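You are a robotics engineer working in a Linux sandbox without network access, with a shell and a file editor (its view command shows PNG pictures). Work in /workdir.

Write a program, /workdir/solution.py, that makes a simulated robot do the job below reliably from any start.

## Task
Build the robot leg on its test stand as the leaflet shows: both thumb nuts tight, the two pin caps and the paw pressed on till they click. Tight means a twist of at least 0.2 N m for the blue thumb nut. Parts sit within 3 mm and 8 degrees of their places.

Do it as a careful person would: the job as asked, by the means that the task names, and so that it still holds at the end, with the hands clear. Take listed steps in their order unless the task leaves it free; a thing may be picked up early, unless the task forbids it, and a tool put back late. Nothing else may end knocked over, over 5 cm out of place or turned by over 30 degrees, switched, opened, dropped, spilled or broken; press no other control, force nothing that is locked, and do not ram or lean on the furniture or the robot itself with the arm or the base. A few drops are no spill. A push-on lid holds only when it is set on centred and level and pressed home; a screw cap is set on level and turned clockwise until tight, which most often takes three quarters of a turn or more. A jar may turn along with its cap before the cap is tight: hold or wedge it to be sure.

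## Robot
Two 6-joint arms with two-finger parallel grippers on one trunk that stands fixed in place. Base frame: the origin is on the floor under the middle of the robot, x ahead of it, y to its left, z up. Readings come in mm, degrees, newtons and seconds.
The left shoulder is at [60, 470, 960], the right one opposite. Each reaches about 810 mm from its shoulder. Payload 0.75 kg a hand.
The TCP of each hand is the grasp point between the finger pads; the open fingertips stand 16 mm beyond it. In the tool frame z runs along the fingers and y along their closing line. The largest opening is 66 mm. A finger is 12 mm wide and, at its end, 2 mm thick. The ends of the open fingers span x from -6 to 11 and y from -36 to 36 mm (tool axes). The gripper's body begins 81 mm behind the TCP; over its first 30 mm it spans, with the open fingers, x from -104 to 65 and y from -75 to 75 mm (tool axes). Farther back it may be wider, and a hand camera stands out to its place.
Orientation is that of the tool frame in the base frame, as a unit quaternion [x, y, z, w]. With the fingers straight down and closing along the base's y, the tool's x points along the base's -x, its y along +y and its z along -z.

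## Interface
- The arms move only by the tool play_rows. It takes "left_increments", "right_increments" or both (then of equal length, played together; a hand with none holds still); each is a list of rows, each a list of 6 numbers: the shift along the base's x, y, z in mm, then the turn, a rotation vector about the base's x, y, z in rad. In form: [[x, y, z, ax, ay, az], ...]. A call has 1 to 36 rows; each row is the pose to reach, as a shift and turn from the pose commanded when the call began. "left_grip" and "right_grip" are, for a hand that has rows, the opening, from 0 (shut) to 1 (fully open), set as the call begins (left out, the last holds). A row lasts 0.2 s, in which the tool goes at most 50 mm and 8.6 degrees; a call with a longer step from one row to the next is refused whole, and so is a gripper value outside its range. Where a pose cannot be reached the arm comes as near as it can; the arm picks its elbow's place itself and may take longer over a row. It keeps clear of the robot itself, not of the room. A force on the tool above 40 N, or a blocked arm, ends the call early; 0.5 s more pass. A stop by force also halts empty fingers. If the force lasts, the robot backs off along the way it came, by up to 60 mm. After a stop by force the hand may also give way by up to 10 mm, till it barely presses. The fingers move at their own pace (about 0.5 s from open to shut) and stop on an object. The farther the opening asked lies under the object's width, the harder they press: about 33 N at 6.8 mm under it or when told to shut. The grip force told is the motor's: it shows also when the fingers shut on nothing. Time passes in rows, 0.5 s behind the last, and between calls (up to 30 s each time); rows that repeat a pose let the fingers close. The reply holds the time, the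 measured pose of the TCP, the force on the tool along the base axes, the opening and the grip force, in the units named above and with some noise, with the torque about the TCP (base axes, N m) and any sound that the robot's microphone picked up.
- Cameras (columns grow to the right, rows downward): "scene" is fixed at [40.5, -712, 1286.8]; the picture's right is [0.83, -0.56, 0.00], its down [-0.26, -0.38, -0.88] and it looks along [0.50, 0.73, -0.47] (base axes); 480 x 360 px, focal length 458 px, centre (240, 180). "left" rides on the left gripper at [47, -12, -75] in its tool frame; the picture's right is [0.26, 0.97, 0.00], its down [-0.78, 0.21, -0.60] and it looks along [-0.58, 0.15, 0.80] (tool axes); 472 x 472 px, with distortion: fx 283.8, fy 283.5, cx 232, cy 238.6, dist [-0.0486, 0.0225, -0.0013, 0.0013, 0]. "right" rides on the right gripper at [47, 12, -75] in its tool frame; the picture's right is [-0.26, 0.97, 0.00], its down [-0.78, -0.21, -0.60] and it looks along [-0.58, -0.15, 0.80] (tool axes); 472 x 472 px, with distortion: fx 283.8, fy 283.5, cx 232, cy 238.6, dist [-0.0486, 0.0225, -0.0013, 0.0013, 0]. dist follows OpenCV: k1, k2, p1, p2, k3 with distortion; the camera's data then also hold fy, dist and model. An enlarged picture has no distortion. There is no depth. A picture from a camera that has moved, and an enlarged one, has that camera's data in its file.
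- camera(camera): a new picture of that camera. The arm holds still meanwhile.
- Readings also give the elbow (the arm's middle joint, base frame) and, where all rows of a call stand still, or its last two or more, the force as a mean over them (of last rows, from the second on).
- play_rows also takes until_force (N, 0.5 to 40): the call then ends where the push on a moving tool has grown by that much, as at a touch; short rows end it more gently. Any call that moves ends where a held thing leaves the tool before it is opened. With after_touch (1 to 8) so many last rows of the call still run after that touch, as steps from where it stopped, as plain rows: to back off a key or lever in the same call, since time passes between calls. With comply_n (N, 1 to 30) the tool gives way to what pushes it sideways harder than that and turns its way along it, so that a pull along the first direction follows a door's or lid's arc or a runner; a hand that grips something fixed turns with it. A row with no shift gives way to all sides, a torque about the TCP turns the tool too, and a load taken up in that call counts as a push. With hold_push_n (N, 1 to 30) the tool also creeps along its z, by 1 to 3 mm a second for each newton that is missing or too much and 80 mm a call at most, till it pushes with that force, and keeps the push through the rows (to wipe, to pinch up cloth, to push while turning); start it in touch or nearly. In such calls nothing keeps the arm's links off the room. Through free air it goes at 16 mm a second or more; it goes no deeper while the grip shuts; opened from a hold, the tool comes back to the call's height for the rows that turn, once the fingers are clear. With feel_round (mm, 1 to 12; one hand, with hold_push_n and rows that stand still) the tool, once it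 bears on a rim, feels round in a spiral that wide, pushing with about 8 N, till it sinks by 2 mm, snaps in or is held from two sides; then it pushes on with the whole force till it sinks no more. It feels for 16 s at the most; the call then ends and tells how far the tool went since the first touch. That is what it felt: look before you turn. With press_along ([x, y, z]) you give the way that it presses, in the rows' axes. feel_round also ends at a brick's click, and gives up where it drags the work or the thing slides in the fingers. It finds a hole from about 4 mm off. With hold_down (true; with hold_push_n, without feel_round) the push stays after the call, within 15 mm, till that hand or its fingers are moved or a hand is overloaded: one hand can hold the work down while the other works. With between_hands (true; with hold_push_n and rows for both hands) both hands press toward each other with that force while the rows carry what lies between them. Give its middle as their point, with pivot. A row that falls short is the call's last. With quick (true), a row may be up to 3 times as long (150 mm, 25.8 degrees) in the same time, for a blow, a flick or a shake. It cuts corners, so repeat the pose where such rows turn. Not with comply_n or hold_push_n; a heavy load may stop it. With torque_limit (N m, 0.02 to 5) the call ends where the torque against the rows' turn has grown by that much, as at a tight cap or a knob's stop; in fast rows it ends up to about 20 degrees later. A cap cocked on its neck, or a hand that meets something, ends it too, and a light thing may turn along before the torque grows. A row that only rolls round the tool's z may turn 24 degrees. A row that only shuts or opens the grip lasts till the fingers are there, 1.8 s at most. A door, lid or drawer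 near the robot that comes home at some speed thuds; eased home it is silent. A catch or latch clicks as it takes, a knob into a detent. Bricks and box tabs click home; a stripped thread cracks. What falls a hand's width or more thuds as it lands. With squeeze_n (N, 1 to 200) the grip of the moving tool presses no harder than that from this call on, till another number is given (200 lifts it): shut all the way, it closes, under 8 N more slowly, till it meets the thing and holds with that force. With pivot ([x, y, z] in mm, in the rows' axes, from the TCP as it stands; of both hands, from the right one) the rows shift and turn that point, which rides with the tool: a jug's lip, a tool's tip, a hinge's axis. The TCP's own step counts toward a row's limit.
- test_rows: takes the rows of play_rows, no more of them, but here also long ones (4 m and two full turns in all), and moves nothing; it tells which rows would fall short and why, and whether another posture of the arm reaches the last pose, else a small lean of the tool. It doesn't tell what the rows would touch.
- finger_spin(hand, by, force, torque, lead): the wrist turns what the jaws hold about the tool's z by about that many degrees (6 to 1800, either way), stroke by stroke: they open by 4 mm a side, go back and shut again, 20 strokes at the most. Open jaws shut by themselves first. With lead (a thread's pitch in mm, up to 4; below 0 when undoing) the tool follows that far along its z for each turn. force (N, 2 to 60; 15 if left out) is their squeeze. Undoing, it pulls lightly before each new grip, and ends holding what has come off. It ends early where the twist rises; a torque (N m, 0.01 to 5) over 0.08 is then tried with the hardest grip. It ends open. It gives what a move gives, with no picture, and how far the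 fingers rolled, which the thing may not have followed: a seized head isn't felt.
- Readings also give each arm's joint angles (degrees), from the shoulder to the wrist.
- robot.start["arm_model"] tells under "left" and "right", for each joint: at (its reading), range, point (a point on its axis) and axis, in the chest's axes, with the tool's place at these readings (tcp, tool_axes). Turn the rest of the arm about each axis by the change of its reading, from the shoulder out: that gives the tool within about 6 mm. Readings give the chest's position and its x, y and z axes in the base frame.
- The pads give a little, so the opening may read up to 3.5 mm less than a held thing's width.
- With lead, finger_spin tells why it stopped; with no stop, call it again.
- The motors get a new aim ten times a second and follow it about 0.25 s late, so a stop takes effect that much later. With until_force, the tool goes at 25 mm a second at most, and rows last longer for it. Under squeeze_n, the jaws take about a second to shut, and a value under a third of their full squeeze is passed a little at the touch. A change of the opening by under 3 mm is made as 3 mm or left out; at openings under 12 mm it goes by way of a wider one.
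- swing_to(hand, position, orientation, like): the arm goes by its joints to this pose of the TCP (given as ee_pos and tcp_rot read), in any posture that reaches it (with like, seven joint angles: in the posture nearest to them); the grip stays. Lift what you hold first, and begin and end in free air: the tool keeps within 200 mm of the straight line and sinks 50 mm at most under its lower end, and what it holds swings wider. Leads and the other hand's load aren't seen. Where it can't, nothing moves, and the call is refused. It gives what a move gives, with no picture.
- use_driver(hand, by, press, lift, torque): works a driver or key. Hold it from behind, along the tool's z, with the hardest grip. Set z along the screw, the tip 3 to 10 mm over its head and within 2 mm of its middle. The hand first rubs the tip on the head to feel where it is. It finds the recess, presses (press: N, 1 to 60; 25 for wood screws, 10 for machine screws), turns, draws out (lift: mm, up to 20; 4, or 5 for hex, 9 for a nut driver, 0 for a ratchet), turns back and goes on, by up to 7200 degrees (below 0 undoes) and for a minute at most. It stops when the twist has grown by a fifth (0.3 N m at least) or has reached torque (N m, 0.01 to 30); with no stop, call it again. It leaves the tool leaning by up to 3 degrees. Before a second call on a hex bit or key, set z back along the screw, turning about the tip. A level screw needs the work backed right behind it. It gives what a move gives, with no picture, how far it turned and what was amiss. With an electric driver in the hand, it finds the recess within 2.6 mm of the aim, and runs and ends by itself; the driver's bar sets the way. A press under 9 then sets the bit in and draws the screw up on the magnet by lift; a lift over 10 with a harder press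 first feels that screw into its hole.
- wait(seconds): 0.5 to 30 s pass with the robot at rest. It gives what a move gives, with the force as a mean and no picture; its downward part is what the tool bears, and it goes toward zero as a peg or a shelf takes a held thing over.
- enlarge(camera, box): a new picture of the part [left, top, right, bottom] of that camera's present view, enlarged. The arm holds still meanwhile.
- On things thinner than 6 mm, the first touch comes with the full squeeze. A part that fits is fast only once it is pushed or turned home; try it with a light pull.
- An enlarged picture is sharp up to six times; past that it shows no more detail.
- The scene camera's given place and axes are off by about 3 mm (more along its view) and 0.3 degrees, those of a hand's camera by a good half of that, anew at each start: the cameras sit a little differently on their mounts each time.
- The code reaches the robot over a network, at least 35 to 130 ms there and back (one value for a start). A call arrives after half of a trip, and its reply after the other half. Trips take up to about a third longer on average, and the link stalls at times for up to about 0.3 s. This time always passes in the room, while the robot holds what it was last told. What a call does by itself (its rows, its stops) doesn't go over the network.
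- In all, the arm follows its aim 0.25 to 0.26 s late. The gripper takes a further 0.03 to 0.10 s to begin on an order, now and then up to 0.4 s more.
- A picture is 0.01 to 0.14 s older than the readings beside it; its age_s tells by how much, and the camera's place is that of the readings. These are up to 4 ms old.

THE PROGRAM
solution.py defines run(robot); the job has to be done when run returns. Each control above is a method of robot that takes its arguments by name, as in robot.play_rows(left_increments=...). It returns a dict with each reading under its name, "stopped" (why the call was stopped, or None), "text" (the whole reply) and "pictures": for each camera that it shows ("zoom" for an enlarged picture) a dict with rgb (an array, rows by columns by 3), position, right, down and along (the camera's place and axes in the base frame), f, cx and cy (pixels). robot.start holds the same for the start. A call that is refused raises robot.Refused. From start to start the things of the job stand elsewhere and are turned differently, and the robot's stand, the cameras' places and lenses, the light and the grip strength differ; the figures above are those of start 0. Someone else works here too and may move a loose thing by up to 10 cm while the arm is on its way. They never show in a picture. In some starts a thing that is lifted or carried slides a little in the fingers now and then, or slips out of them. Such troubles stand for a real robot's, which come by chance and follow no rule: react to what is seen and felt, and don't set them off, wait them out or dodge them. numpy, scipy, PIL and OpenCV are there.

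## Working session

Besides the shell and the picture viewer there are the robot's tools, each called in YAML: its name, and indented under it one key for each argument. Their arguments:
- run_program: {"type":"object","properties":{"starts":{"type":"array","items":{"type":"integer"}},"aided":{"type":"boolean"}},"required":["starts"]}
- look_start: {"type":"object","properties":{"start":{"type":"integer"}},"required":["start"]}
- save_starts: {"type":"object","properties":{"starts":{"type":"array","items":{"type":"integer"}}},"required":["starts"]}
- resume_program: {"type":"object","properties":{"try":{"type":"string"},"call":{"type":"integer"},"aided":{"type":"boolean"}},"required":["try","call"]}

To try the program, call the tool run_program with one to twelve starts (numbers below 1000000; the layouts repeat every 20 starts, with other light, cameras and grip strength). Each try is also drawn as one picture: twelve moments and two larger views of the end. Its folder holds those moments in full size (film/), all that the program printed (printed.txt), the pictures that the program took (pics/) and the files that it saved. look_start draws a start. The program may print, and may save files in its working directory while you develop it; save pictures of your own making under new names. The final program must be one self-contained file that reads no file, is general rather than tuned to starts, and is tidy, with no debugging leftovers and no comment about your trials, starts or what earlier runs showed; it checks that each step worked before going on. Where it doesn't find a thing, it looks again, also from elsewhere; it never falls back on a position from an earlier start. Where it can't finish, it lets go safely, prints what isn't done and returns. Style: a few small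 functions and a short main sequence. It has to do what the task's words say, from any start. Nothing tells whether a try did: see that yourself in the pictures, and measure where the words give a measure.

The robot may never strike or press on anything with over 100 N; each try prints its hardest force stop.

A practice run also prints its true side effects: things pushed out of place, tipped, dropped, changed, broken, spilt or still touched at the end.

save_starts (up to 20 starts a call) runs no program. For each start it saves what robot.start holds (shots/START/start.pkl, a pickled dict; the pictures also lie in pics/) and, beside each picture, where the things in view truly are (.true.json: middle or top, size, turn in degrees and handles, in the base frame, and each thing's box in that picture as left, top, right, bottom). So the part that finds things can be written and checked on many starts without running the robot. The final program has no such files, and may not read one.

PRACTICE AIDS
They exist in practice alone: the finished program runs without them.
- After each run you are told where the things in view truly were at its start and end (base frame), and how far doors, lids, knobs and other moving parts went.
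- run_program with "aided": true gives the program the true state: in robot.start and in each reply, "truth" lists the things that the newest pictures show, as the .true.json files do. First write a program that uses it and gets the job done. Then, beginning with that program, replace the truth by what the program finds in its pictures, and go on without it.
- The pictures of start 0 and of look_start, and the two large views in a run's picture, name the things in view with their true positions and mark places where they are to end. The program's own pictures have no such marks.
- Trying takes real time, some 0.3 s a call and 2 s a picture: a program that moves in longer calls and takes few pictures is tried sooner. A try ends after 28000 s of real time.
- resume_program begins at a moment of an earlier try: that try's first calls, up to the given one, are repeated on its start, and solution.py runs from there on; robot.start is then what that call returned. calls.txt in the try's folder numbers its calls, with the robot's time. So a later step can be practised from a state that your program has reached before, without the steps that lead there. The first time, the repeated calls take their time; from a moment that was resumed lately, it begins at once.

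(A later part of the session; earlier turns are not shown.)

View /workdir/v/a.png

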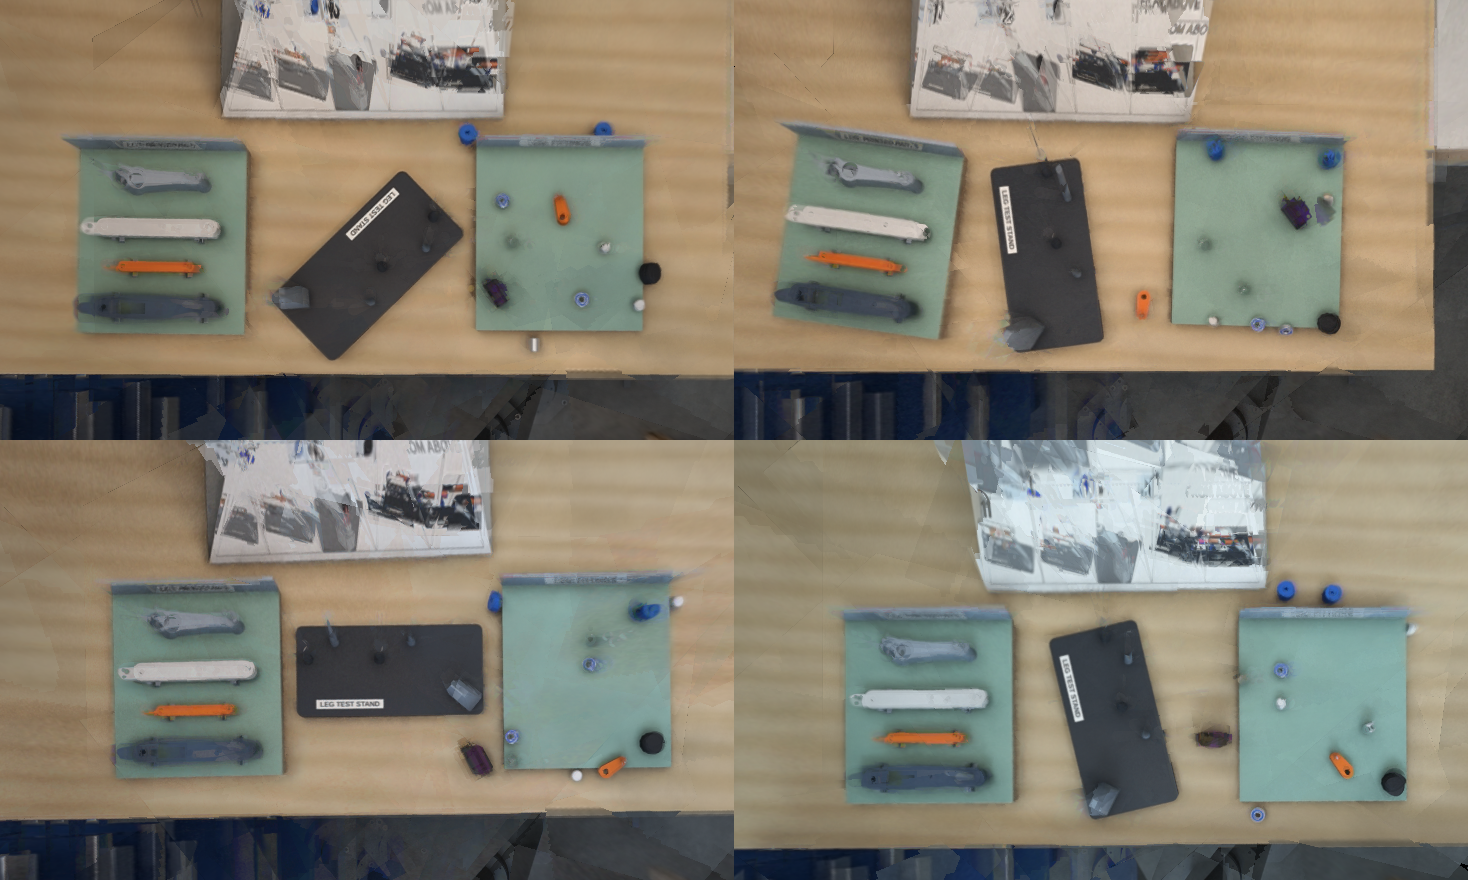

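```bash
cd /workdir && wc -l src/*.py exp/log.py exp/e1[3678].py && cat src/a_geo.py src/b_arm.py src/c_fit.py
```

```text
  159 src/a_geo.py
  173 src/b_arm.py
  156 src/c_fit.py
   75 src/d_parts.py
  105 src/e_colour.py
   55 src/f_calib.py
  126 src/g_plan.py
  192 src/h_cell.py
   95 src/i_build.py
   49 exp/log.py
   43 exp/e13.py
   38 exp/e16.py
   38 exp/e17.py
   29 exp/e18.py
 1333 total
import itertools

import cv2
import numpy as np
from scipy.spatial import ConvexHull
from scipy.spatial.transform import Rotation

# ---------------------------------------------------------------- poses (4 x 4, mm)

X, Y, Z = np.eye(3)
DEG = np.pi / 180
norm = np.linalg.norm
inv = np.linalg.inv


def unit(v):
    return v / (norm(v, axis=-1, keepdims=True) + 1e-12)


def pose(p=(0, 0, 0), R=np.eye(3)):
    T = np.eye(4)
    T[:3, :3], T[:3, 3] = R, p
    return T


def rot(vector):
    return cv2.Rodrigues(np.array(vector, float))[0]


def rotvec(R):
    return Rotation.from_matrix(R[:3, :3]).as_rotvec()


def flat(x, y, z, yaw=0):
    return pose((x, y, z), rot(Z * yaw * DEG))


def yaw_of(T):
    return np.arctan2(T[1, 0], T[0, 0]) / DEG


def apply(T, points):
    return np.asarray(points, float) @ T[:3, :3].T + T[:3, 3]


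def moved(T, step):
    """T shifted and turned about its own origin, both along the outer axes."""
    return pose(T[:3, 3] + step[:3], rot(step[3:]) @ T[:3, :3])


def gap(A, B):
    """The step that moves B to A."""
    return np.r_[A[:3, 3] - B[:3, 3], rotvec(A[:3, :3] @ B[:3, :3].T)]


def swing(a, b):
    """The least turn that takes direction a to b."""
    axis = np.cross(a, b)
    return rot(unit(axis if norm(axis) > 1e-9 else np.cross(a, [.6, .8, 0])) * np.arctan2(norm(axis), a @ b))


# ---------------------------------------------------------------- shapes


def ring(r, z, x=0, y=0, n=36, start=0):
    a = np.arange(n) * 2 * np.pi / n + start * DEG
    return np.c_[x + r * np.cos(a), y + r * np.sin(a), np.full(n, z)]


def lathe(profile, x=0, y=0, n=36):
    return np.vstack([ring(r, z, x, y, n) for r, z in profile])


def pin(r, z0, z1, x=0, y=0, chamfer=1):
    return lathe([(r, z0), (r, z1 - chamfer), (r - chamfer, z1)], x, y, 24)


def rect(x0, x1, y0, y1, z=0):
    return np.array([(x0, y0, z), (x1, y0, z), (x1, y1, z), (x0, y1, z)], float)


def slab(z0, z1, *outlines):
    outline = np.vstack(outlines) * [1, 1, 0]
    return np.vstack([outline + Z * z0, outline + Z * z1])


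def span(planes, points, eye, margin):
    """From where to where the lines from these points (0) to the eye (1) run inside a convex solid."""
    start = points @ planes[:, :3].T + planes[:, 3] - margin
    slope = planes[:, :3] @ eye + planes[:, 3] - margin - start
    t = -start / np.where(abs(slope) < 1e-9, 1e-9, slope)
    return np.where(slope <= -1e-9, t, 0).max(1, initial=0), np.where(slope > -1e-9, t, 1).min(1, initial=1)


class Shape:
    """Coloured convex solids with flat marks and with holes (two rims each), and points along all their edges."""

    def __init__(self, solids, marks=(), holes=(), spacing=1.):
        self.solids, self.colours = [s for _, s in solids], [c for c, _ in solids]
        hulls = [ConvexHull(s) for s in self.solids]
        self.planes = [np.unique(h.equations.round(5), axis=0) for h in hulls]
        self.holes = [np.unique(ConvexHull(np.vstack(rims)).equations.round(5), axis=0) for rims in holes]
        self.balls = np.array([[*s.mean(0), norm(s - s.mean(0), axis=1).max()] for s in self.solids])
        self.corners = np.vstack([s[h.vertices] for s, h in zip(self.solids, hulls)])
        self.middle = (self.corners.min(0) + self.corners.max(0)) / 2
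        self.radius = norm(self.corners - self.middle, axis=1).max()
        self.marks = [*marks, *[(None, rim, Z * s) for rims in holes for rim in rims for s in (1, -1)]]
        vertices, edges = [], []
        for points, hull in zip(self.solids, hulls):
            for f, k in itertools.product(range(len(hull.simplices)), range(3)):
                normals = hull.equations[[f, hull.neighbors[f, k]], :3]
                if f < hull.neighbors[f, k] and normals[0] @ normals[1] < .9999:
                    edges.append([*np.delete(hull.simplices[f], k) + len(vertices), *normals.ravel(), 0])
            vertices.extend(points)
        for _, points, normal in self.marks:
            n = len(points)
            edges += [[len(vertices) + i, len(vertices) + (i + 1) % n, *normal, *normal, 1] for i in range(n)]
            vertices.extend(points)
        vertices, edges = np.array(vertices), np.array(edges)
        ends = edges[:, :2].astype(int)
        count = np.ceil(norm(vertices[ends[:, 1]] - vertices[ends[:, 0]], axis=1) / spacing).astype(int)
        share = np.concatenate([(np.arange(n) + .5) / n for n in count])[:, None]
        edges, ends = np.repeat(edges, count, 0), np.repeat(ends, count, 0)
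        a, b, n1, n2 = vertices[ends[:, 0]], vertices[ends[:, 1]], edges[:, 2:5], edges[:, 5:8]
        points = a + share * (b - a)
        keep = ~self.inside(points, -.1)
        for out, face in ((n1, n2), (n2, n1)):
            along = unit(out - face * np.sum(out * face, 1, keepdims=True))
            keep &= ~self.inside(points + .3 * along - .05 * face) | self.inside(points + .3 * along + .05 * face)
        keep |= edges[:, 8] > 0
        self.points, self.tangents, self.n1, self.n2 = points[keep], unit(b - a)[keep], n1[keep], n2[keep]
        self.crease = ((np.sum(n1 * n2, 1) < .9) | (edges[:, 8] > 0))[keep]
        self.probes = self.points[np.unique((self.points / 2 / spacing).round(), axis=0, return_index=True)[1]]

    def distance(self, points):
        """A lower bound of each point's distance from the solids; negative inside."""
        return np.min([(points @ p[:, :3].T + p[:, 3]).max(1) for p in self.planes], axis=0)

    def inside(self, points, margin=0.):
        return self.distance(points) < margin

    def hides(self, points, eye, margin):
        """Which points cannot be seen from the eye, with the solids grown by the margin."""
        hidden = np.zeros(len(points), bool)
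        rays = unit(points - eye)
        for planes, ball in zip(self.planes, self.balls):
            near = np.flatnonzero(~hidden & (norm(np.cross(rays, ball[:3] - eye), axis=1) < ball[3] + 2 * abs(margin)))
            enter, leave = span(planes, points[near], eye, margin)
            for hole in self.holes if margin < 0 else ():
                first, last = span(hole, points[near], eye, -margin)
                leave[(first <= enter) & (last >= leave)] = 0
            hidden[near] = enter < leave
        return hidden

    def outline(self, eye):
        """Indices of the edge points that face the eye."""
        to_eye = eye - self.points
        f1, f2 = np.sum(self.n1 * to_eye, 1) > 0, np.sum(self.n2 * to_eye, 1) > 0
        return np.flatnonzero((f1 != f2) | (self.crease & f1))


# ---------------------------------------------------------------- the arms

LOWEST_JOINTS = np.array([-170, -100, 14, -120, 12, -170])
HIGHEST_JOINTS = np.array([170, 67, 172, 120, 122, 170])
FRICTION = np.array([.3, .65, .5, .12, .12, .3])        # degrees by which each joint trails its aim
WEIGHT = 6.8                                            # newtons that make the arm sag so
SAG = np.array([0, .14, .1, .16, .11, 0])               # degrees of sag for each mm that a degree lifts the tool


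def forward(q):
    """The tool's pose from the shoulder at joint angles q, and how each degree of them moves it."""
    T, frames = np.eye(4), []
    links = (0, 0, 0), (0, 0, 0), (59.55, 0, 300), (0, 0, 300), (0, 0, 0), (0, 0, 0)
    for angle, axis, link in zip(q, (Z, Y, Y, Z, Y, Z), links):
        T = T @ pose(link, rot(axis * angle * DEG))
        frames.append((T[:3, 3], T[:3, :3] @ axis))
    T = T @ pose(Z * 199.8)
    points, axes = np.array(frames).transpose(1, 0, 2)
    return T, np.c_[np.cross(axes, T[:3, 3] - points), axes].T * DEG


def backward(T):
    """The joint angles, elbow up, that put the tool at T from the shoulder; the elbow's is 0 out of reach."""
    x, y, z = np.moveaxis(T[..., :3, 3] - 199.8 * T[..., :3, 2], -1, 0)
    upper, offset = np.hypot(59.55, 300), np.arctan2(59.55, 300)
    bend = np.arccos(np.clip((x * x + y * y + z * z - upper ** 2 - 300 ** 2) / (600 * upper), -1, 1))
    lean = np.arctan2(np.hypot(x, y), z) - np.arctan2(300 * np.sin(bend), upper + 300 * np.cos(bend))
    turn = np.arctan2(y, x)
    x, y, z = np.moveaxis(T[..., :3, :3], (-2, -1), (0, 1))
    x, y = x * np.cos(turn) + y * np.sin(turn), y * np.cos(turn) - x * np.sin(turn)
    x, z = x * np.cos(lean + bend) - z * np.sin(lean + bend), z * np.cos(lean + bend) + x * np.sin(lean + bend)
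    wrist = np.arctan2(y[2], x[2]), np.arccos(np.clip(z[2], -1, 1)), np.arctan2(z[1], -z[0])
    return np.stack([turn, lean - offset, (bend + offset) * (bend > 0), *wrist], -1) / DEG


def camera_pose(picture):
    axes = np.array([picture["right"], picture["down"], picture["along"]]).T
    return pose(picture["position"], Rotation.from_matrix(axes).as_matrix())


class Arm:
    """One arm: its readings, the errors in them, and moves that allow for its soft, sticky joints."""

    def __init__(self, robot, side):
        self.robot, self.side = robot, side
        s = self.sign = 1 if side == "left" else -1
        self.shoulder = pose((60, 470 * s, 960))
        self.errors, self.blind = np.zeros(17), 3.
        self.seat = camera_pose(dict(position=(47, -12.6 * s, -75.5), right=(.2565 * s, .9665, 0),
                                     down=(-.7755, .206 * s, -.5965), along=(-.577, .153 * s, .8025)))
        self.note(robot.start)
        self.told_mount = inv(self.read) @ camera_pose(robot.start["pictures"][side])
        self.sent, self.adrift = self.resting(), False
        self.trim, self.way, self.green = np.zeros(6), np.zeros(6), None

    def note(self, reply):
        self.reply = reply
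        self.read = pose(reply[self.side + "_ee_pos"], Rotation.from_quat(reply[self.side + "_tcp_rot"]).as_matrix())
        self.q = backward(inv(self.shoulder) @ self.read)
        self.opening = reply[self.side + "_opening"]

    def base(self):
        return moved(self.shoulder, np.r_[self.errors[6:9], self.errors[9:11] * DEG, 0])

    @property
    def mount(self):
        return moved(self.seat, self.errors[11:] * np.repeat([1, DEG], 3))

    def tool(self, q=None):
        """Where the tool truly is at these readings."""
        return self.base() @ forward((self.q if q is None else q) + self.errors[:6])[0]

    def joints(self, T):
        """The readings at which the tool truly is at T."""
        return backward(inv(self.base()) @ T) - self.errors[:6]

    def slopes(self, q, point):
        """How each of the errors moves what the camera sees at this point."""
        def about(steps, origin):
            return np.vstack([steps[:3] + np.cross(steps[3:].T, point - origin).T, steps[3:]])
        tool, units = self.tool(q), np.diag(np.repeat([1, DEG], 3))
        return np.hstack([about(forward(q + self.errors[:6])[1], tool[:3, 3]), about(units[:, :5], self.base()[:3, 3]),
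                          about(np.kron(np.eye(2), tool[:3, :3]) @ units, (tool @ self.mount)[:3, 3])])

    def sag(self, q):
        return SAG * forward(q)[1][2]

    def resting(self):
        """The commanded pose at which the arm would come to rest as it stands."""
        return self.shoulder @ forward(self.q + self.sag(self.q))[0]

    def play(self, aims, grip=None, **options):
        """Sends the motors through these joint angles, one a row; longer steps are split."""
        poses = [self.sent]
        for q0, q1 in zip([backward(inv(self.shoulder) @ self.sent), *aims], aims):
            step = gap(forward(q1)[0], forward(q0)[0])
            turns = abs(q1 - q0)
            n = int(max(norm(step[:3]) / 36, norm(step[3:]) / DEG / 6.5, turns[:3].sum() / 8, turns[3:].max() / 7)) + 1
            poses += [self.shoulder @ forward(q0 + (q1 - q0) * (k + 1) / n)[0] for k in range(n)]
        for first in range(1, len(poses), 36):
            rows = {self.side + "_increments": [gap(T, self.sent).tolist() for T in poses[first:first + 36]]}
            if grip is not None:
                rows[self.side + "_grip"] = float(np.clip(grip / 66, 0, 1))
            self.note(self.robot.play_rows(**rows, **options))
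            self.sent = poses[first:first + 36][-1]
            if self.reply["stopped"] or "out of reach" in self.reply["text"]:
                log('STOP', self.reply["stopped"] or self.reply["text"][:200])  # DEV
                self.sent, self.adrift = self.resting(), True
                return

    def anchor(self):
        """A call that ends early leaves the commanded pose unsure; in free air this makes it known again."""
        if self.adrift:
            self.note(self.robot.swing_to(hand=self.side, position=self.sent[:3, 3].tolist(),
                                          orientation=Rotation.from_matrix(self.sent[:3, :3]).as_quat().tolist(),
                                          like=self.reply[self.side + "_joint angles"]))
            self.adrift = False

    def follow(self, poses, grip=None, learn=True, **options):
        """Takes the tool through these poses, one a row, leading each joint by its friction."""
        path = [self.q, *self.joints(np.array(poses)).clip(LOWEST_JOINTS - 2, HIGHEST_JOINTS + 2)]
        aims = []
        for q0, q1 in zip(path, path[1:]):
            moving = abs(q1 - q0) * len(poses) * norm(forward(q1)[1].T * [1, 1, .5, 40, 40, 40], axis=1) > .15
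            self.way = np.where(moving, np.sign(q1 - q0), self.way)
            aims.append(np.where(moving, q1, q0) + self.sag(q1) + self.trim + self.way * FRICTION * np.where(moving, 1, .5))
        self.play(aims + aims[-1:], grip, **options)
        if learn:
            self.trim += .4 * np.clip(path[-1] - self.q, -.3, .3) * moving

    def move(self, T, pace=10, **options):
        """Moves the tool straight to T, by about so many mm a row."""
        start = self.tool()
        step = gap(T, start)
        n = int(max(norm(step[:3]) / pace, norm(step[3:]) / DEG * 2 / pace)) + 1
        self.follow([moved(start, step * (k + 1) / n) for k in range(n)], **options)

    def bear(self, T, push, radius=0., rows=10):
        """Presses down with about so many newtons where the tool stands, near T, and circles with the wrist."""
        q = self.joints(T)
        J = forward(q)[1]
        lead = np.tanh((q - self.q) * norm(J[:2], axis=0) / .5)
        lead[1] = 1
        self.way = np.sign(lead)
        aim = q + self.sag(q) * (1 - push / WEIGHT) + self.trim + lead * FRICTION
        circle = ring(radius, 0, n=rows, start=radius * 500)[:, :2] @ np.linalg.pinv(J[:2, 3:5], .2).T
        self.play([*aim + np.pad(circle, ((0, 0), (3, 1))), aim, aim])

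    def settle(self, T, points=((0, 0, 13),), within=.5, tries=6):
        """Corrects the tool till these points of it stand over their places."""
        for _ in range(tries):
            miss = apply(self.tool(), points) - apply(T, points)
            if norm(miss[:, :2], axis=1).max() < within and abs(miss[:, 2]).max() < 1.5:
                return True
            self.move(T)
        return False

    def grip(self, opening, rows=4, **options):
        still = {self.side + "_increments": [[0] * 6] * rows, self.side + "_grip": float(np.clip(opening / 66, 0, 1))}
        self.note(self.robot.play_rows(**still, **options))

    def look(self, points=None):
        """A picture from the hand, enlarged to hold these points."""
        box = np.array([0., 0, 472, 472])
        if points is not None:
            c = apply(inv(self.tool() @ self.mount), points)
            pixels = (c[:, :2] / np.maximum(c[:, 2:], 10) * 281 + [232, 238]).clip(0, 472)
            half = np.clip(np.ptp(pixels, axis=0).max() / 2 + 10, 40, 236)
            middle = ((pixels.min(0) + pixels.max(0)) / 2).clip(half, 472 - half)
            box = np.r_[middle - half, middle + half]
        return View(self.robot.enlarge(camera=self.side, box=box.round().tolist())["pictures"]["zoom"], self)

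# ---------------------------------------------------------------- fitting shapes to pictures


class View:
    """An enlarged picture from a hand's camera, with the arm's readings at that moment."""

    def __init__(self, picture, arm):
        self.rgb, self.arm, self.opening = np.asarray(picture["rgb"]), arm, arm.opening
        self.q = backward(inv(arm.shoulder) @ camera_pose(picture) @ inv(arm.told_mount))
        self.f, self.centre = picture["f"], np.array([picture["cx"], picture["cy"]]) - .5
        self.size = np.array(self.rgb.shape[1::-1])
        self.blurred, self.colours = {}, None
        self.place()

    def place(self):
        self.tool = self.arm.tool(self.q)
        self.T = self.tool @ self.arm.mount
        self.screens = [(FINGER, self.tool @ T, self.arm.blind) for T in fingers(self.opening)]

    @classmethod
    def foreseen(cls, arm, tool):
        """What the hand's camera would take in with the tool at this pose."""
        view = cls.__new__(cls)
        view.arm, view.q, view.opening = arm, arm.joints(tool), arm.opening
        view.f, view.centre, view.size = 281, np.array([232, 238]), np.array([472, 472])
        view.place()
        return view

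    def project(self, points):
        c = apply(inv(self.T), points)
        return c[..., :2] / np.maximum(c[..., 2:], 1) * self.f + self.centre, c

    def rays(self, pixels):
        d = (np.asarray(pixels, float) - self.centre) / self.f
        return np.concatenate([d, np.ones_like(d[..., :1])], -1) @ self.T[:3, :3].T

    def on_level(self, pixels, z):
        d = self.rays(pixels)
        return self.T[:3, 3] + d * (z - self.T[2, 3]) / np.minimum(d[..., 2:], -1e-3)

    def sample(self, pixels, blur=1.):
        """The light at these pixels."""
        if blur not in self.blurred:
            self.blurred[blur] = cv2.GaussianBlur((self.rgb.astype("f4") + 12) ** 2.2, (0, 0), blur)
        return cv2.remap(self.blurred[blur], pixels.astype("f4"), None, cv2.INTER_LINEAR, borderMode=cv2.BORDER_REPLICATE)

    def shows(self, points, screens=(), border=4):
        pixels, c = self.project(points)
        seen = (c[:, 2] > 15) & (pixels > border).all(1) & (pixels < self.size - 1 - border).all(1)
        for shape, T, margin in [*screens, *self.screens]:
            back = inv(T)
            seen[seen] = ~shape.hides(apply(back, points[seen]), apply(back, self.T[:3, 3]), margin)
        return seen


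def gain(light):
    """What makes a step in the light equally telling in bright and in dark places."""
    return .23 * light.mean(-1) ** -.77


class Edges:
    """For each edge point of a shape that a view shows, the colour steps found across it."""

    def __init__(self, view, shape, T, reach, screens=(), most=500):
        index = shape.outline(apply(inv(T), view.T[:3, 3]))
        index = index[view.shows(apply(T, shape.points[index]), [(shape, T, -.1), *screens])]
        self.index = index = index[::len(index) // most + 1]
        self.view, self.local = view, shape.points[index]
        points = apply(T, self.local)
        self.pixels, c = view.project(points)
        along = unit(view.project(points + shape.tangents[index] @ T[:3, :3].T * .1)[0] - self.pixels)
        self.normals = along[:, ::-1] * [1, -1]
        self.scale = view.f / c[:, 2]
        self.offsets = self.weights = np.zeros((0, 5))
        if not len(index):
            return
        pixels = reach * np.median(self.scale)
        step = int(np.clip(pixels // 12 + 1, 1, 6))
        across = np.arange(-int(pixels / step) - 4, int(pixels / step) + 5) * step
        line = self.pixels[:, None] + across[:, None] * self.normals[:, None]
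        profile = sum(view.sample(line + s * step * along[:, None], .7 * step) for s in (-2, 0, 2)) / 3
        slope = norm(profile[:, 2:] - profile[:, :-2], axis=2)
        left, mid, right = slope[:, :-2], slope[:, 1:-1], slope[:, 2:]
        floor = np.percentile(slope, 25, axis=1, keepdims=True)
        peak = np.where((mid > left) & (mid >= right), np.maximum((mid - floor) * gain(profile[:, 2:-2]) - .08, 0), 0)
        place = across[2:-2] + step * .5 * (left - right) / np.minimum(left + right - 2 * mid, -1e-6)
        best = np.argsort(-peak, axis=1)[:, :5]
        self.offsets = np.take_along_axis(place, best, 1)
        strength = np.take_along_axis(peak, best, 1)
        self.weights = strength / (strength + .5)

    def match(self, T, tolerance):
        """Misses (mm), their weights and their change with a step of T."""
        points = apply(T, self.local)
        pixels, c = self.view.project(points)
        shift = np.sum((pixels - self.pixels) * self.normals, 1)
        misses = (self.offsets - shift[:, None]) / self.scale[:, None]
        width = np.maximum(tolerance, 1 / self.scale)[:, None]
        weights = self.weights / (1 + (misses / width) ** 2) ** 2
        pick = np.arange(len(points)), weights.argmax(1)
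        across = np.c_[self.normals, -np.sum(self.normals * c[:, :2], 1) / c[:, 2]] @ self.view.T[:3, :3].T
        return misses[pick], weights[pick], np.c_[across, np.cross(points - T[:3, 3], across)]


def spread(shift, turn):
    """Information matrix of a pose known to so many mm and degrees (one number or three each)."""
    return np.diag(np.r_[np.ones(3) * shift, np.ones(3) * turn * DEG] ** -2.)


class Fit:
    """The pose near a guess at which a shape's edges lie best on those of the views.

    The prior tells how well the guess is known, about the origin and along the axes of a frame.
    """

    def __init__(self, shape, guess, views, prior, reach=4., screens=(), finest=.15, frame=None):
        frame = pose(apply(guess, shape.middle)) if frame is None else frame
        lever = np.eye(6)
        lever[:3, 3:] = np.cross(np.eye(3), frame[:3, 3] - guess[:3, 3]).T
        lever = np.kron(np.eye(2), frame[:3, :3].T) @ lever
        prior, self.T = lever.T @ prior @ lever, guess
        while True:
            edges = [Edges(view, shape, self.T, reach, screens) for view in views]
            for tolerance in np.array([.6, .5, .4, .3]) * reach:
                misses, weights, slopes = map(np.concatenate, zip(*[e.match(self.T, tolerance) for e in edges]))
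                noise = np.concatenate([np.maximum(tolerance, 1.5 / e.scale) for e in edges])
                pull = slopes.T * weights / noise ** 2 / 2
                self.information = pull @ slopes
                self.T = moved(self.T, np.linalg.solve(self.information + prior, pull @ misses + prior @ gap(guess, self.T)))
            if reach * .3 <= finest:
                break
            reach = max(reach / 2, finest / .3 - 1e-9)
        self.count = len(weights)
        self.score = weights.sum() / (len(weights) + 10)


def sweep(view, shape, T, reach, screens=()):
    """Poses shifted across the view by up to the reach (mm) at which the shape's edges meet most contrast."""
    edges = Edges(view, shape, T, .5, screens, most=200)
    if not len(edges.index):
        return []
    scale, side = np.median(edges.scale), np.arange(-reach, reach + 1)
    shifts = np.stack(np.meshgrid(side, side), -1).reshape(-1, 2)
    pixels, blur = edges.pixels + shifts[:, None] * scale, max(round(scale / 2), 1)
    one, other = [view.sample(pixels + s * edges.normals, blur) for s in (blur, -blur)]
    contrast = norm(one - other, axis=2) * gain((one + other) / 2)
    worth = np.float32(contrast / (contrast + .7)).mean(1).reshape(len(side), -1)
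    peaks = np.where(worth == cv2.dilate(worth, np.ones((3, 3))), worth, 0).ravel()
    return [pose(view.T[:3, :2] @ shift) @ T for shift in shifts[np.argsort(-peaks)[:3]]]


def locate(view, shape, guess, prior, reach, screens=(), frame=None):
    """The best fit within the reach (mm) of a guess."""
    guesses = [guess, *sweep(view, shape, guess, reach, screens)]
    return max((Fit(shape, T, [view], prior, 2.5, screens, frame=frame) for T in guesses), key=lambda fit: fit.score)
```

```bash
cd /workdir && cat src/d_parts.py src/e_colour.py src/f_calib.py
```

```text
# ---------------------------------------------------------------- the things, each in its own frame

TABLE = 740
MID, SHAFT, KNEE = 107, 52, 167         # along the thigh from the hip stud
LEVER = -11.83, 25.38                   # the crank's pin from the shaft, and the shin's from the knee
BEAM = flat(0, 0, 0, -40)               # the shin's beam from the knee
FOOT = apply(BEAM, (100, 0, 0))[:2]


def disc(colour, r, z, x=0, y=0, facing=1):
    return colour, ring(r, z, x, y, 24), Z * facing


def block(colour, x0, x1, y0, y1, z0, z1, T=np.eye(4)):
    return colour, apply(T, slab(z0, z1, rect(x0, x1, y0, y1)))


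def barrel(colour, r, height, low, high):
    return colour, lathe([(r - low, 0), (r, low + .01), (r, height - high), (r - high, height)])


def bore(r, z0, z1, x=0, n=24, start=0):
    return [ring(r, z, x, 0, n, start) for z in (z0, z1)]


FORK = flat(KNEE, 0, 0) @ BEAM
STAND = Shape([("black", slab(0, 10, *[ring(10, 0, x, y) for x in (-8, 252) for y in (-75, 41)])),
               *[(None, slab(10, 38, ring(8, 0, x))) for x in (0, MID)],
               *[(None, pin(3, 38, 84, x)) for x in (0, MID)],
               *[("grey", slab(10, z, ring(6, 0, x + LEVER[0], LEVER[1]))) for x, z in ((SHAFT, 55), (KNEE, 48))],
               block("grey", 67, 109, -13.45, 13.45, 10, 47.6, FORK),
               *[block("grey", 67, 79, 9 * s, 13.45 * s, 47.6, 55.9, FORK) for s in (1, -1)]],
              [("white", rect(12, 112, -73.7, -60.5, 10), Z)], spacing=2)
BOARD = Shape([block("green", -125, 125, -140, 140, 0, 11), block("grey", -125, 125, 134, 140, 11, 26.7)], spacing=3)
LEAFLET = Shape([("white", np.vstack([rect(0, 150, -210, 210), rect(148, 150, -210, 210, 260)]))], spacing=5)
LEAFLET_FOOT = Shape([block("white", 0, 60, -210, 210, 0, 1), block("wood", -25, 0, -210, 210, 0, 1)], spacing=20)
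FRAME = Shape([("slate", slab(0, 8, ring(14, 0), ring(14, 0, KNEE), rect(42, 72, -17.5, 17.5))),
               (None, pin(3.95, 8, 33.8, KNEE, chamfer=1.2))], [],
              [bore(3.35, 0, 8), bore(3.35, 0, 8, MID), [rect(21.65, 62.35, -10.35, 10.35, z) for z in (0, 8)]], 1.5)
ROD = Shape([("orange", slab(0, 6, ring(7, 0), ring(7, 0, KNEE - SHAFT)))], [],
            [bore(3.35, 0, 6, x) for x in (0, KNEE - SHAFT)], 1.5)
COVER = Shape([("white", slab(0, 6, ring(12.5, 0), ring(12.5, 0, KNEE)))], [],
              [bore(r, 0, 6, x) for r, x in ((3.35, 0), (3.35, MID), (4.35, KNEE))], 1.5)
SHIN = Shape([("grey", slab(0, 15, ring(16, 0))), ("grey", slab(0, 15, ring(12.1, 0), ring(7, 0, *LEVER))),
              ("grey", apply(BEAM, slab(0, 15, rect(0, .1, -13.1, 13.1), rect(54.9, 55, -8.25, 8.25)))),
              block("grey", 54, 100, -8.25, 8.25, 0, 15, BEAM), ("grey", slab(0, 15, ring(11, 0, *FOOT))),
              (None, pin(3, 15, 28, *LEVER)), (None, pin(4, 15, 25, *FOOT))], [], [bore(11.15, 0, 15, n=36)], 1.5)
SERVO = Shape([block("black", -19.77, 19.77, -9.9, 9.9, 0, 34.3), block("black", -26.7, 26.7, -9.3, 9.3, 27.2, 29.7),
               ("black", slab(34.3, 35.7, ring(9.3, 0, 10))), ("brass", slab(35.7, 43.7, ring(4.62, 0, 10, n=6, start=-5)))],
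              [*[disc("brass", 2.07, 29.7, 23.9 * s, 5 * t) for s in (1, -1) for t in (1, -1)],
               *[("purple", rect(-19.7, 19.7, 8, 21.5, 9.9 * s)[:, [0, 2, 1]], s * Y) for s in (1, -1)],
               *[("purple", rect(-9.9, 9.9, 8, 21.5, 19.77 * s)[:, [2, 0, 1]], s * X) for s in (1, -1)]])
CRANK = Shape([("orange", slab(0, 8, ring(9.5, 0), ring(7, 0, *LEVER))), (None, pin(3, 8, 21, *LEVER))], [],
              [bore(4.8, 0, 8, n=6, start=-5)])
BEARING = Shape([barrel(None, 11, 7, .7, .7)],
                [disc(colour, r, z, facing=s) for z, s in ((7, 1), (0, -1)) for colour, r in (("blue", 9.3), (None, 6))],
                [bore(4.1, 0, 7)])
SPACER = Shape([barrel(None, 7.5, 20, .7, .7)], [], [bore(3.3, 0, 20)])
CAP = Shape([barrel("white", 8, 10.5, 0, 1.5)], [disc(None, 3.2, 0, facing=-1)])
NUT = Shape([("blue", lathe([(12.7, 5.3), (12.2, 14.9)])), ("brass", slab(0, 5.3, ring(7, 0)))],
            [disc(None, 3.3, 0, facing=-1)], [[ring(3.3, 14.1), ring(4.15, 14.9)]])
PAW = Shape([("black", lathe([(15.9, 0), (16, 13.3), (13, 17.5)]))], [disc("black", 4.2, 0, facing=-1)])

FINGER = Shape([("black", np.vstack([rect(-2.2, 7.9, 0, 1.4, 17), rect(-22.2, 20.3, 5, 27.8, -45)])),
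                block("black", -22, 29, 4, 32, -85, -45)], spacing=2)
PALM = Shape([block("black", -25, 33, -78, 78, -115, -78), block("black", 30, 68, -38, 38, -100, -62),
              block("black", -106, -45, -28, 28, -155, -100), block("black", -45, 45, -45, 45, -240, -115)], spacing=7)
MIRROR = np.diag([1., -1, 1, 1])


def fingers(opening):
    """Both fingers' poses in the tool's frame."""
    return [side @ pose(Y * opening / 2) for side in (np.eye(4), MIRROR)]


# ---------------------------------------------------------------- finding things by their colours

# brightness, red over green and blue over green (logarithms), against the green of the boards
PALETTE = dict(green=(0, 0, 0), wood=(.08, .28, -.12), black=(-.85, .15, .11), white=(.3, .17, .07),
               grey=(-.1, .1, .14), slate=(-.54, .03, .23), blue=(-.25, -.22, .55), orange=(-.3, .7, -.52),
               purple=(-.78, .44, .5), brass=(-.2, .36, -.38))
ALIKE = dict(black=["slate"], slate=["black", "grey"], white=["grey"], grey=["white", "slate"], purple=["black"],
             brass=["orange", "wood"], orange=["brass"], steel=["white", "grey", "slate", "black"])
COLOURS = list(PALETTE)


def tones(rgb):
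    x = np.log(cv2.GaussianBlur(rgb.astype("f4"), (0, 0), .8) + 10)
    return np.dstack([x.mean(2), x[..., 0] - x[..., 1], x[..., 2] - x[..., 1]])


def board_green(views):
    """The tone of the boards in one camera's views of the table."""
    seen = np.vstack([tones(view.rgb)[:230:3, ::3].reshape(-1, 3) for view in views])
    seen = seen[seen[:, 0] > np.percentile(seen[:, 0], 35)]
    green = np.median(seen[seen[:, 1:].sum(1) < np.percentile(seen[:, 1:].sum(1), 15)], 0)
    for _ in range(3):
        green = np.median(seen[norm(seen[:, 1:] - green[1:], axis=1) < .08], 0)
    return green


def paint(view, shape, T, shrink=1):
    """The shape's coloured faces as polygons in the view, the nearest last."""
    eye = view.T[:3, 3]
    faces = sorted(zip(shape.colours, shape.solids), key=lambda solid: apply(T, solid[1])[:, 2].max())
    faces += [(c, points) for c, points, normal in shape.marks if T[:3, :3] @ normal @ (eye - apply(T, points[0])) > 0]
    return [(c, cv2.convexHull((view.project(apply(T, points))[0] / shrink).round().clip(-3000, 3000).astype("i4")))
            for c, points in faces]


def colour_map(view):
    """Each pixel's colour, as an index into the palette; -1 where the fingers are."""
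    if view.colours is None:
        tone, palette = tones(view.rgb) - view.arm.green, np.array(list(PALETTE.values()), "f4")
        ground = (norm(tone[..., None, 1:] - palette[:2, 1:], axis=3).min(2) < .05) & (tone[..., 0] > -.7)
        if ground.mean() > .05:
            tone[..., 0] -= np.median(tone[ground, 0])
        view.colours = np.argmin([np.square((tone - p) * np.float32([.25, 1, 1])).sum(2) for p in palette], 0)
        ahead = view.T[:3, 3] + 150 * unit(view.rays(np.mgrid[2:view.size[1]:4, 2:view.size[0]:4][::-1].transpose(1, 2, 0)))
        shown = view.shows(ahead.reshape(-1, 3), border=0).reshape(ahead.shape[:2])
        view.colours[cv2.resize(shown.astype("u1"), tuple(view.size), interpolation=cv2.INTER_NEAREST) == 0] = -1
    return view.colours


def evidence(view, colour, shrink=1):
    """How much each pixel speaks for or against this colour."""
    worth = [1 if c == colour else .4 if c in ALIKE.get(colour, ()) else -1 if c in ("green", "wood") else -.4
             for c in COLOURS]
    return cv2.blur(np.float32([*worth, 0])[colour_map(view)], (shrink, shrink))[::shrink, ::shrink]


def match(view, shape, guesses, reach, shrink=1, evidence=evidence):
    """Slides the shape over the view from each guess; gives (share of it seen in its colours, pose), best first."""
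    maps, results = {}, []
    for T in guesses:
        middle = apply(T, shape.middle)
        pixel, c = view.project(middle)
        scale = view.f / max(c[2], 50) / shrink
        r, rim = int(reach * scale) + 1, int(min(12, shape.radius / 4) * scale) + 1
        faces = [(colour or "steel", polygon) for colour, polygon in paint(view, shape, T, shrink)]
        corners = np.vstack([polygon for _, polygon in faces])[:, 0]
        low = np.maximum(corners.min(0) - rim, -r)
        size = np.maximum(np.minimum(corners.max(0) + rim + 1, view.size // shrink + r) - low, 1)
        colours = list(dict(faces))
        labels = np.zeros(size[::-1], "u1")
        for colour, polygon in faces:
            cv2.fillConvexPoly(labels, polygon - low.astype("i4"), colours.index(colour) + 1)
        halo = (cv2.dilate(labels, np.ones((2 * rim + 1,) * 2, "u1")) > 0) & (labels == 0)
        score = -1e-3 * norm(np.mgrid[-r:r + 1, -r:r + 1], axis=0) / r * (labels > 0).sum()
        for k, colour in enumerate(colours):
            if colour not in maps:
                maps[colour] = evidence(view, colour, shrink)
            part = cv2.warpAffine(maps[colour], np.c_[np.eye(2), r - low], tuple(map(int, size + 2 * r)))
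            score += cv2.matchTemplate(part, np.float32(labels == k + 1), cv2.TM_CCORR)
            if k == 0:
                score -= cv2.matchTemplate(np.maximum(part, 0), np.float32(halo), cv2.TM_CCORR)
        shift = (np.array(np.unravel_index(score.argmax(), score.shape)[::-1]) - r) * shrink
        results.append((score.max() / scale ** 2, pose(view.on_level(pixel + shift, middle[2]) - middle) @ T))
    return sorted(results, key=lambda result: -result[0])


class Overview(View):
    """The table from high above, pieced together from several views."""

    def __init__(self, views):
        self.views, self.T = views, pose((520, 80, TABLE + 4000), np.diag([1., -1, -1]))
        self.f, self.size = 1000, np.array([170, 300])
        self.centre = self.size / 2
        ground = self.on_level(np.mgrid[:300, :170].transpose(1, 2, 0)[..., ::-1], TABLE + 8)
        self.lookups = [view.project(ground)[0].astype("f4") for view in views]

    def evidence(self, _, colour, shrink):
        layers = [cv2.remap(evidence(view, colour), at, None, cv2.INTER_NEAREST) for view, at in zip(self.views, self.lookups)]
        return np.float32(np.sum(layers, 0) / (np.count_nonzero(layers, 0) + .5))

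    def find(self, shape, x, y, reach, yaws):
        guesses = [flat(x, y, TABLE, yaw) @ pose(-shape.middle * [1, 1, 0]) for yaw in yaws]
        return match(self, shape, guesses, reach, evidence=self.evidence)


# ---------------------------------------------------------------- calibration

ERROR_SIZES = np.r_[1, 1, 1.5, 3, 3, 3, 10, 10, 5, .5, .5, 2, 2, 2, .25, .25, .25]


class Thing:
    def __init__(self, name, shape, T=None):
        self.name, self.shape, self.T = name, shape, T


def sight(views, landmarks, search):
    """Where each view shows each landmark, from the camera, and how well that is known."""
    sightings = []
    for view, (k, thing) in itertools.product(views, enumerate(landmarks)):
        if view.shows(apply(thing.T, thing.shape.probes)).mean() < .25:
            continue
        T, reach = thing.T, 3
        if search:
            turned = [T @ pose(thing.shape.middle) @ flat(0, 0, 0, yaw) @ pose(-thing.shape.middle) for yaw in (-6, -3, 0, 3, 6)]
            T, reach = match(view, thing.shape, turned, search, 3)[0][1], 8
        others = [(other.shape, T @ inv(thing.T) @ other.T, 2) for other in landmarks if other is not thing]
        fit = Fit(thing.shape, T, [view], spread(reach, reach / 5), reach, others, finest=.5)
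        if fit.score > .25:
            known = inv(inv(fit.information + spread(500, 50)) + inv(spread(.3, .07)))
            sightings.append((view, k, inv(view.T) @ fit.T, known))
    return sightings


def calibrate(arms, views, landmarks, sightings):
    """Fits the arms' errors and the landmarks' places to the sightings; gives the share that then agree."""
    size = 34 + 3 * len(landmarks)
    for tolerance in 30, 15, 8, 5, 4, 4:
        H = np.diag(np.r_[ERROR_SIZES, ERROR_SIZES, [100, 100, 1] * len(landmarks)] ** -2.)
        b = -H @ np.r_[arms[0].errors, arms[1].errors, np.zeros(size - 34)]
        misses = []
        for view, k, seen, known in sightings:
            view.place()
            A, first = np.zeros((6, size)), 17 * arms.index(view.arm)
            A[:, first:first + 17] = view.arm.slopes(view.q, landmarks[k].T[:3, 3])
            A[[0, 1, 5], 34 + 3 * k + np.arange(3)] = -1
            miss = gap(landmarks[k].T, view.T @ seen)
            misses.append(np.sqrt(miss @ known @ miss))
            pull = A.T @ known / (1 + (misses[-1] / tolerance) ** 2) ** (1 + (tolerance < 10))
            H, b = H + pull @ A, b + pull @ miss
        step = np.linalg.solve(H, b)
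        for arm, change in zip(arms, step[:34].reshape(2, 17)):
            arm.errors += change
        for thing, (x, y, turn) in zip(landmarks, step[34:].reshape(-1, 3)):
            thing.T = moved(thing.T, np.r_[x, y, 0, 0, 0, turn])
    for view in views:
        view.place()
    calibrate.C, calibrate.s = np.sqrt(np.diag(inv(H))), sightings  # DEV
    return np.array(misses)
```

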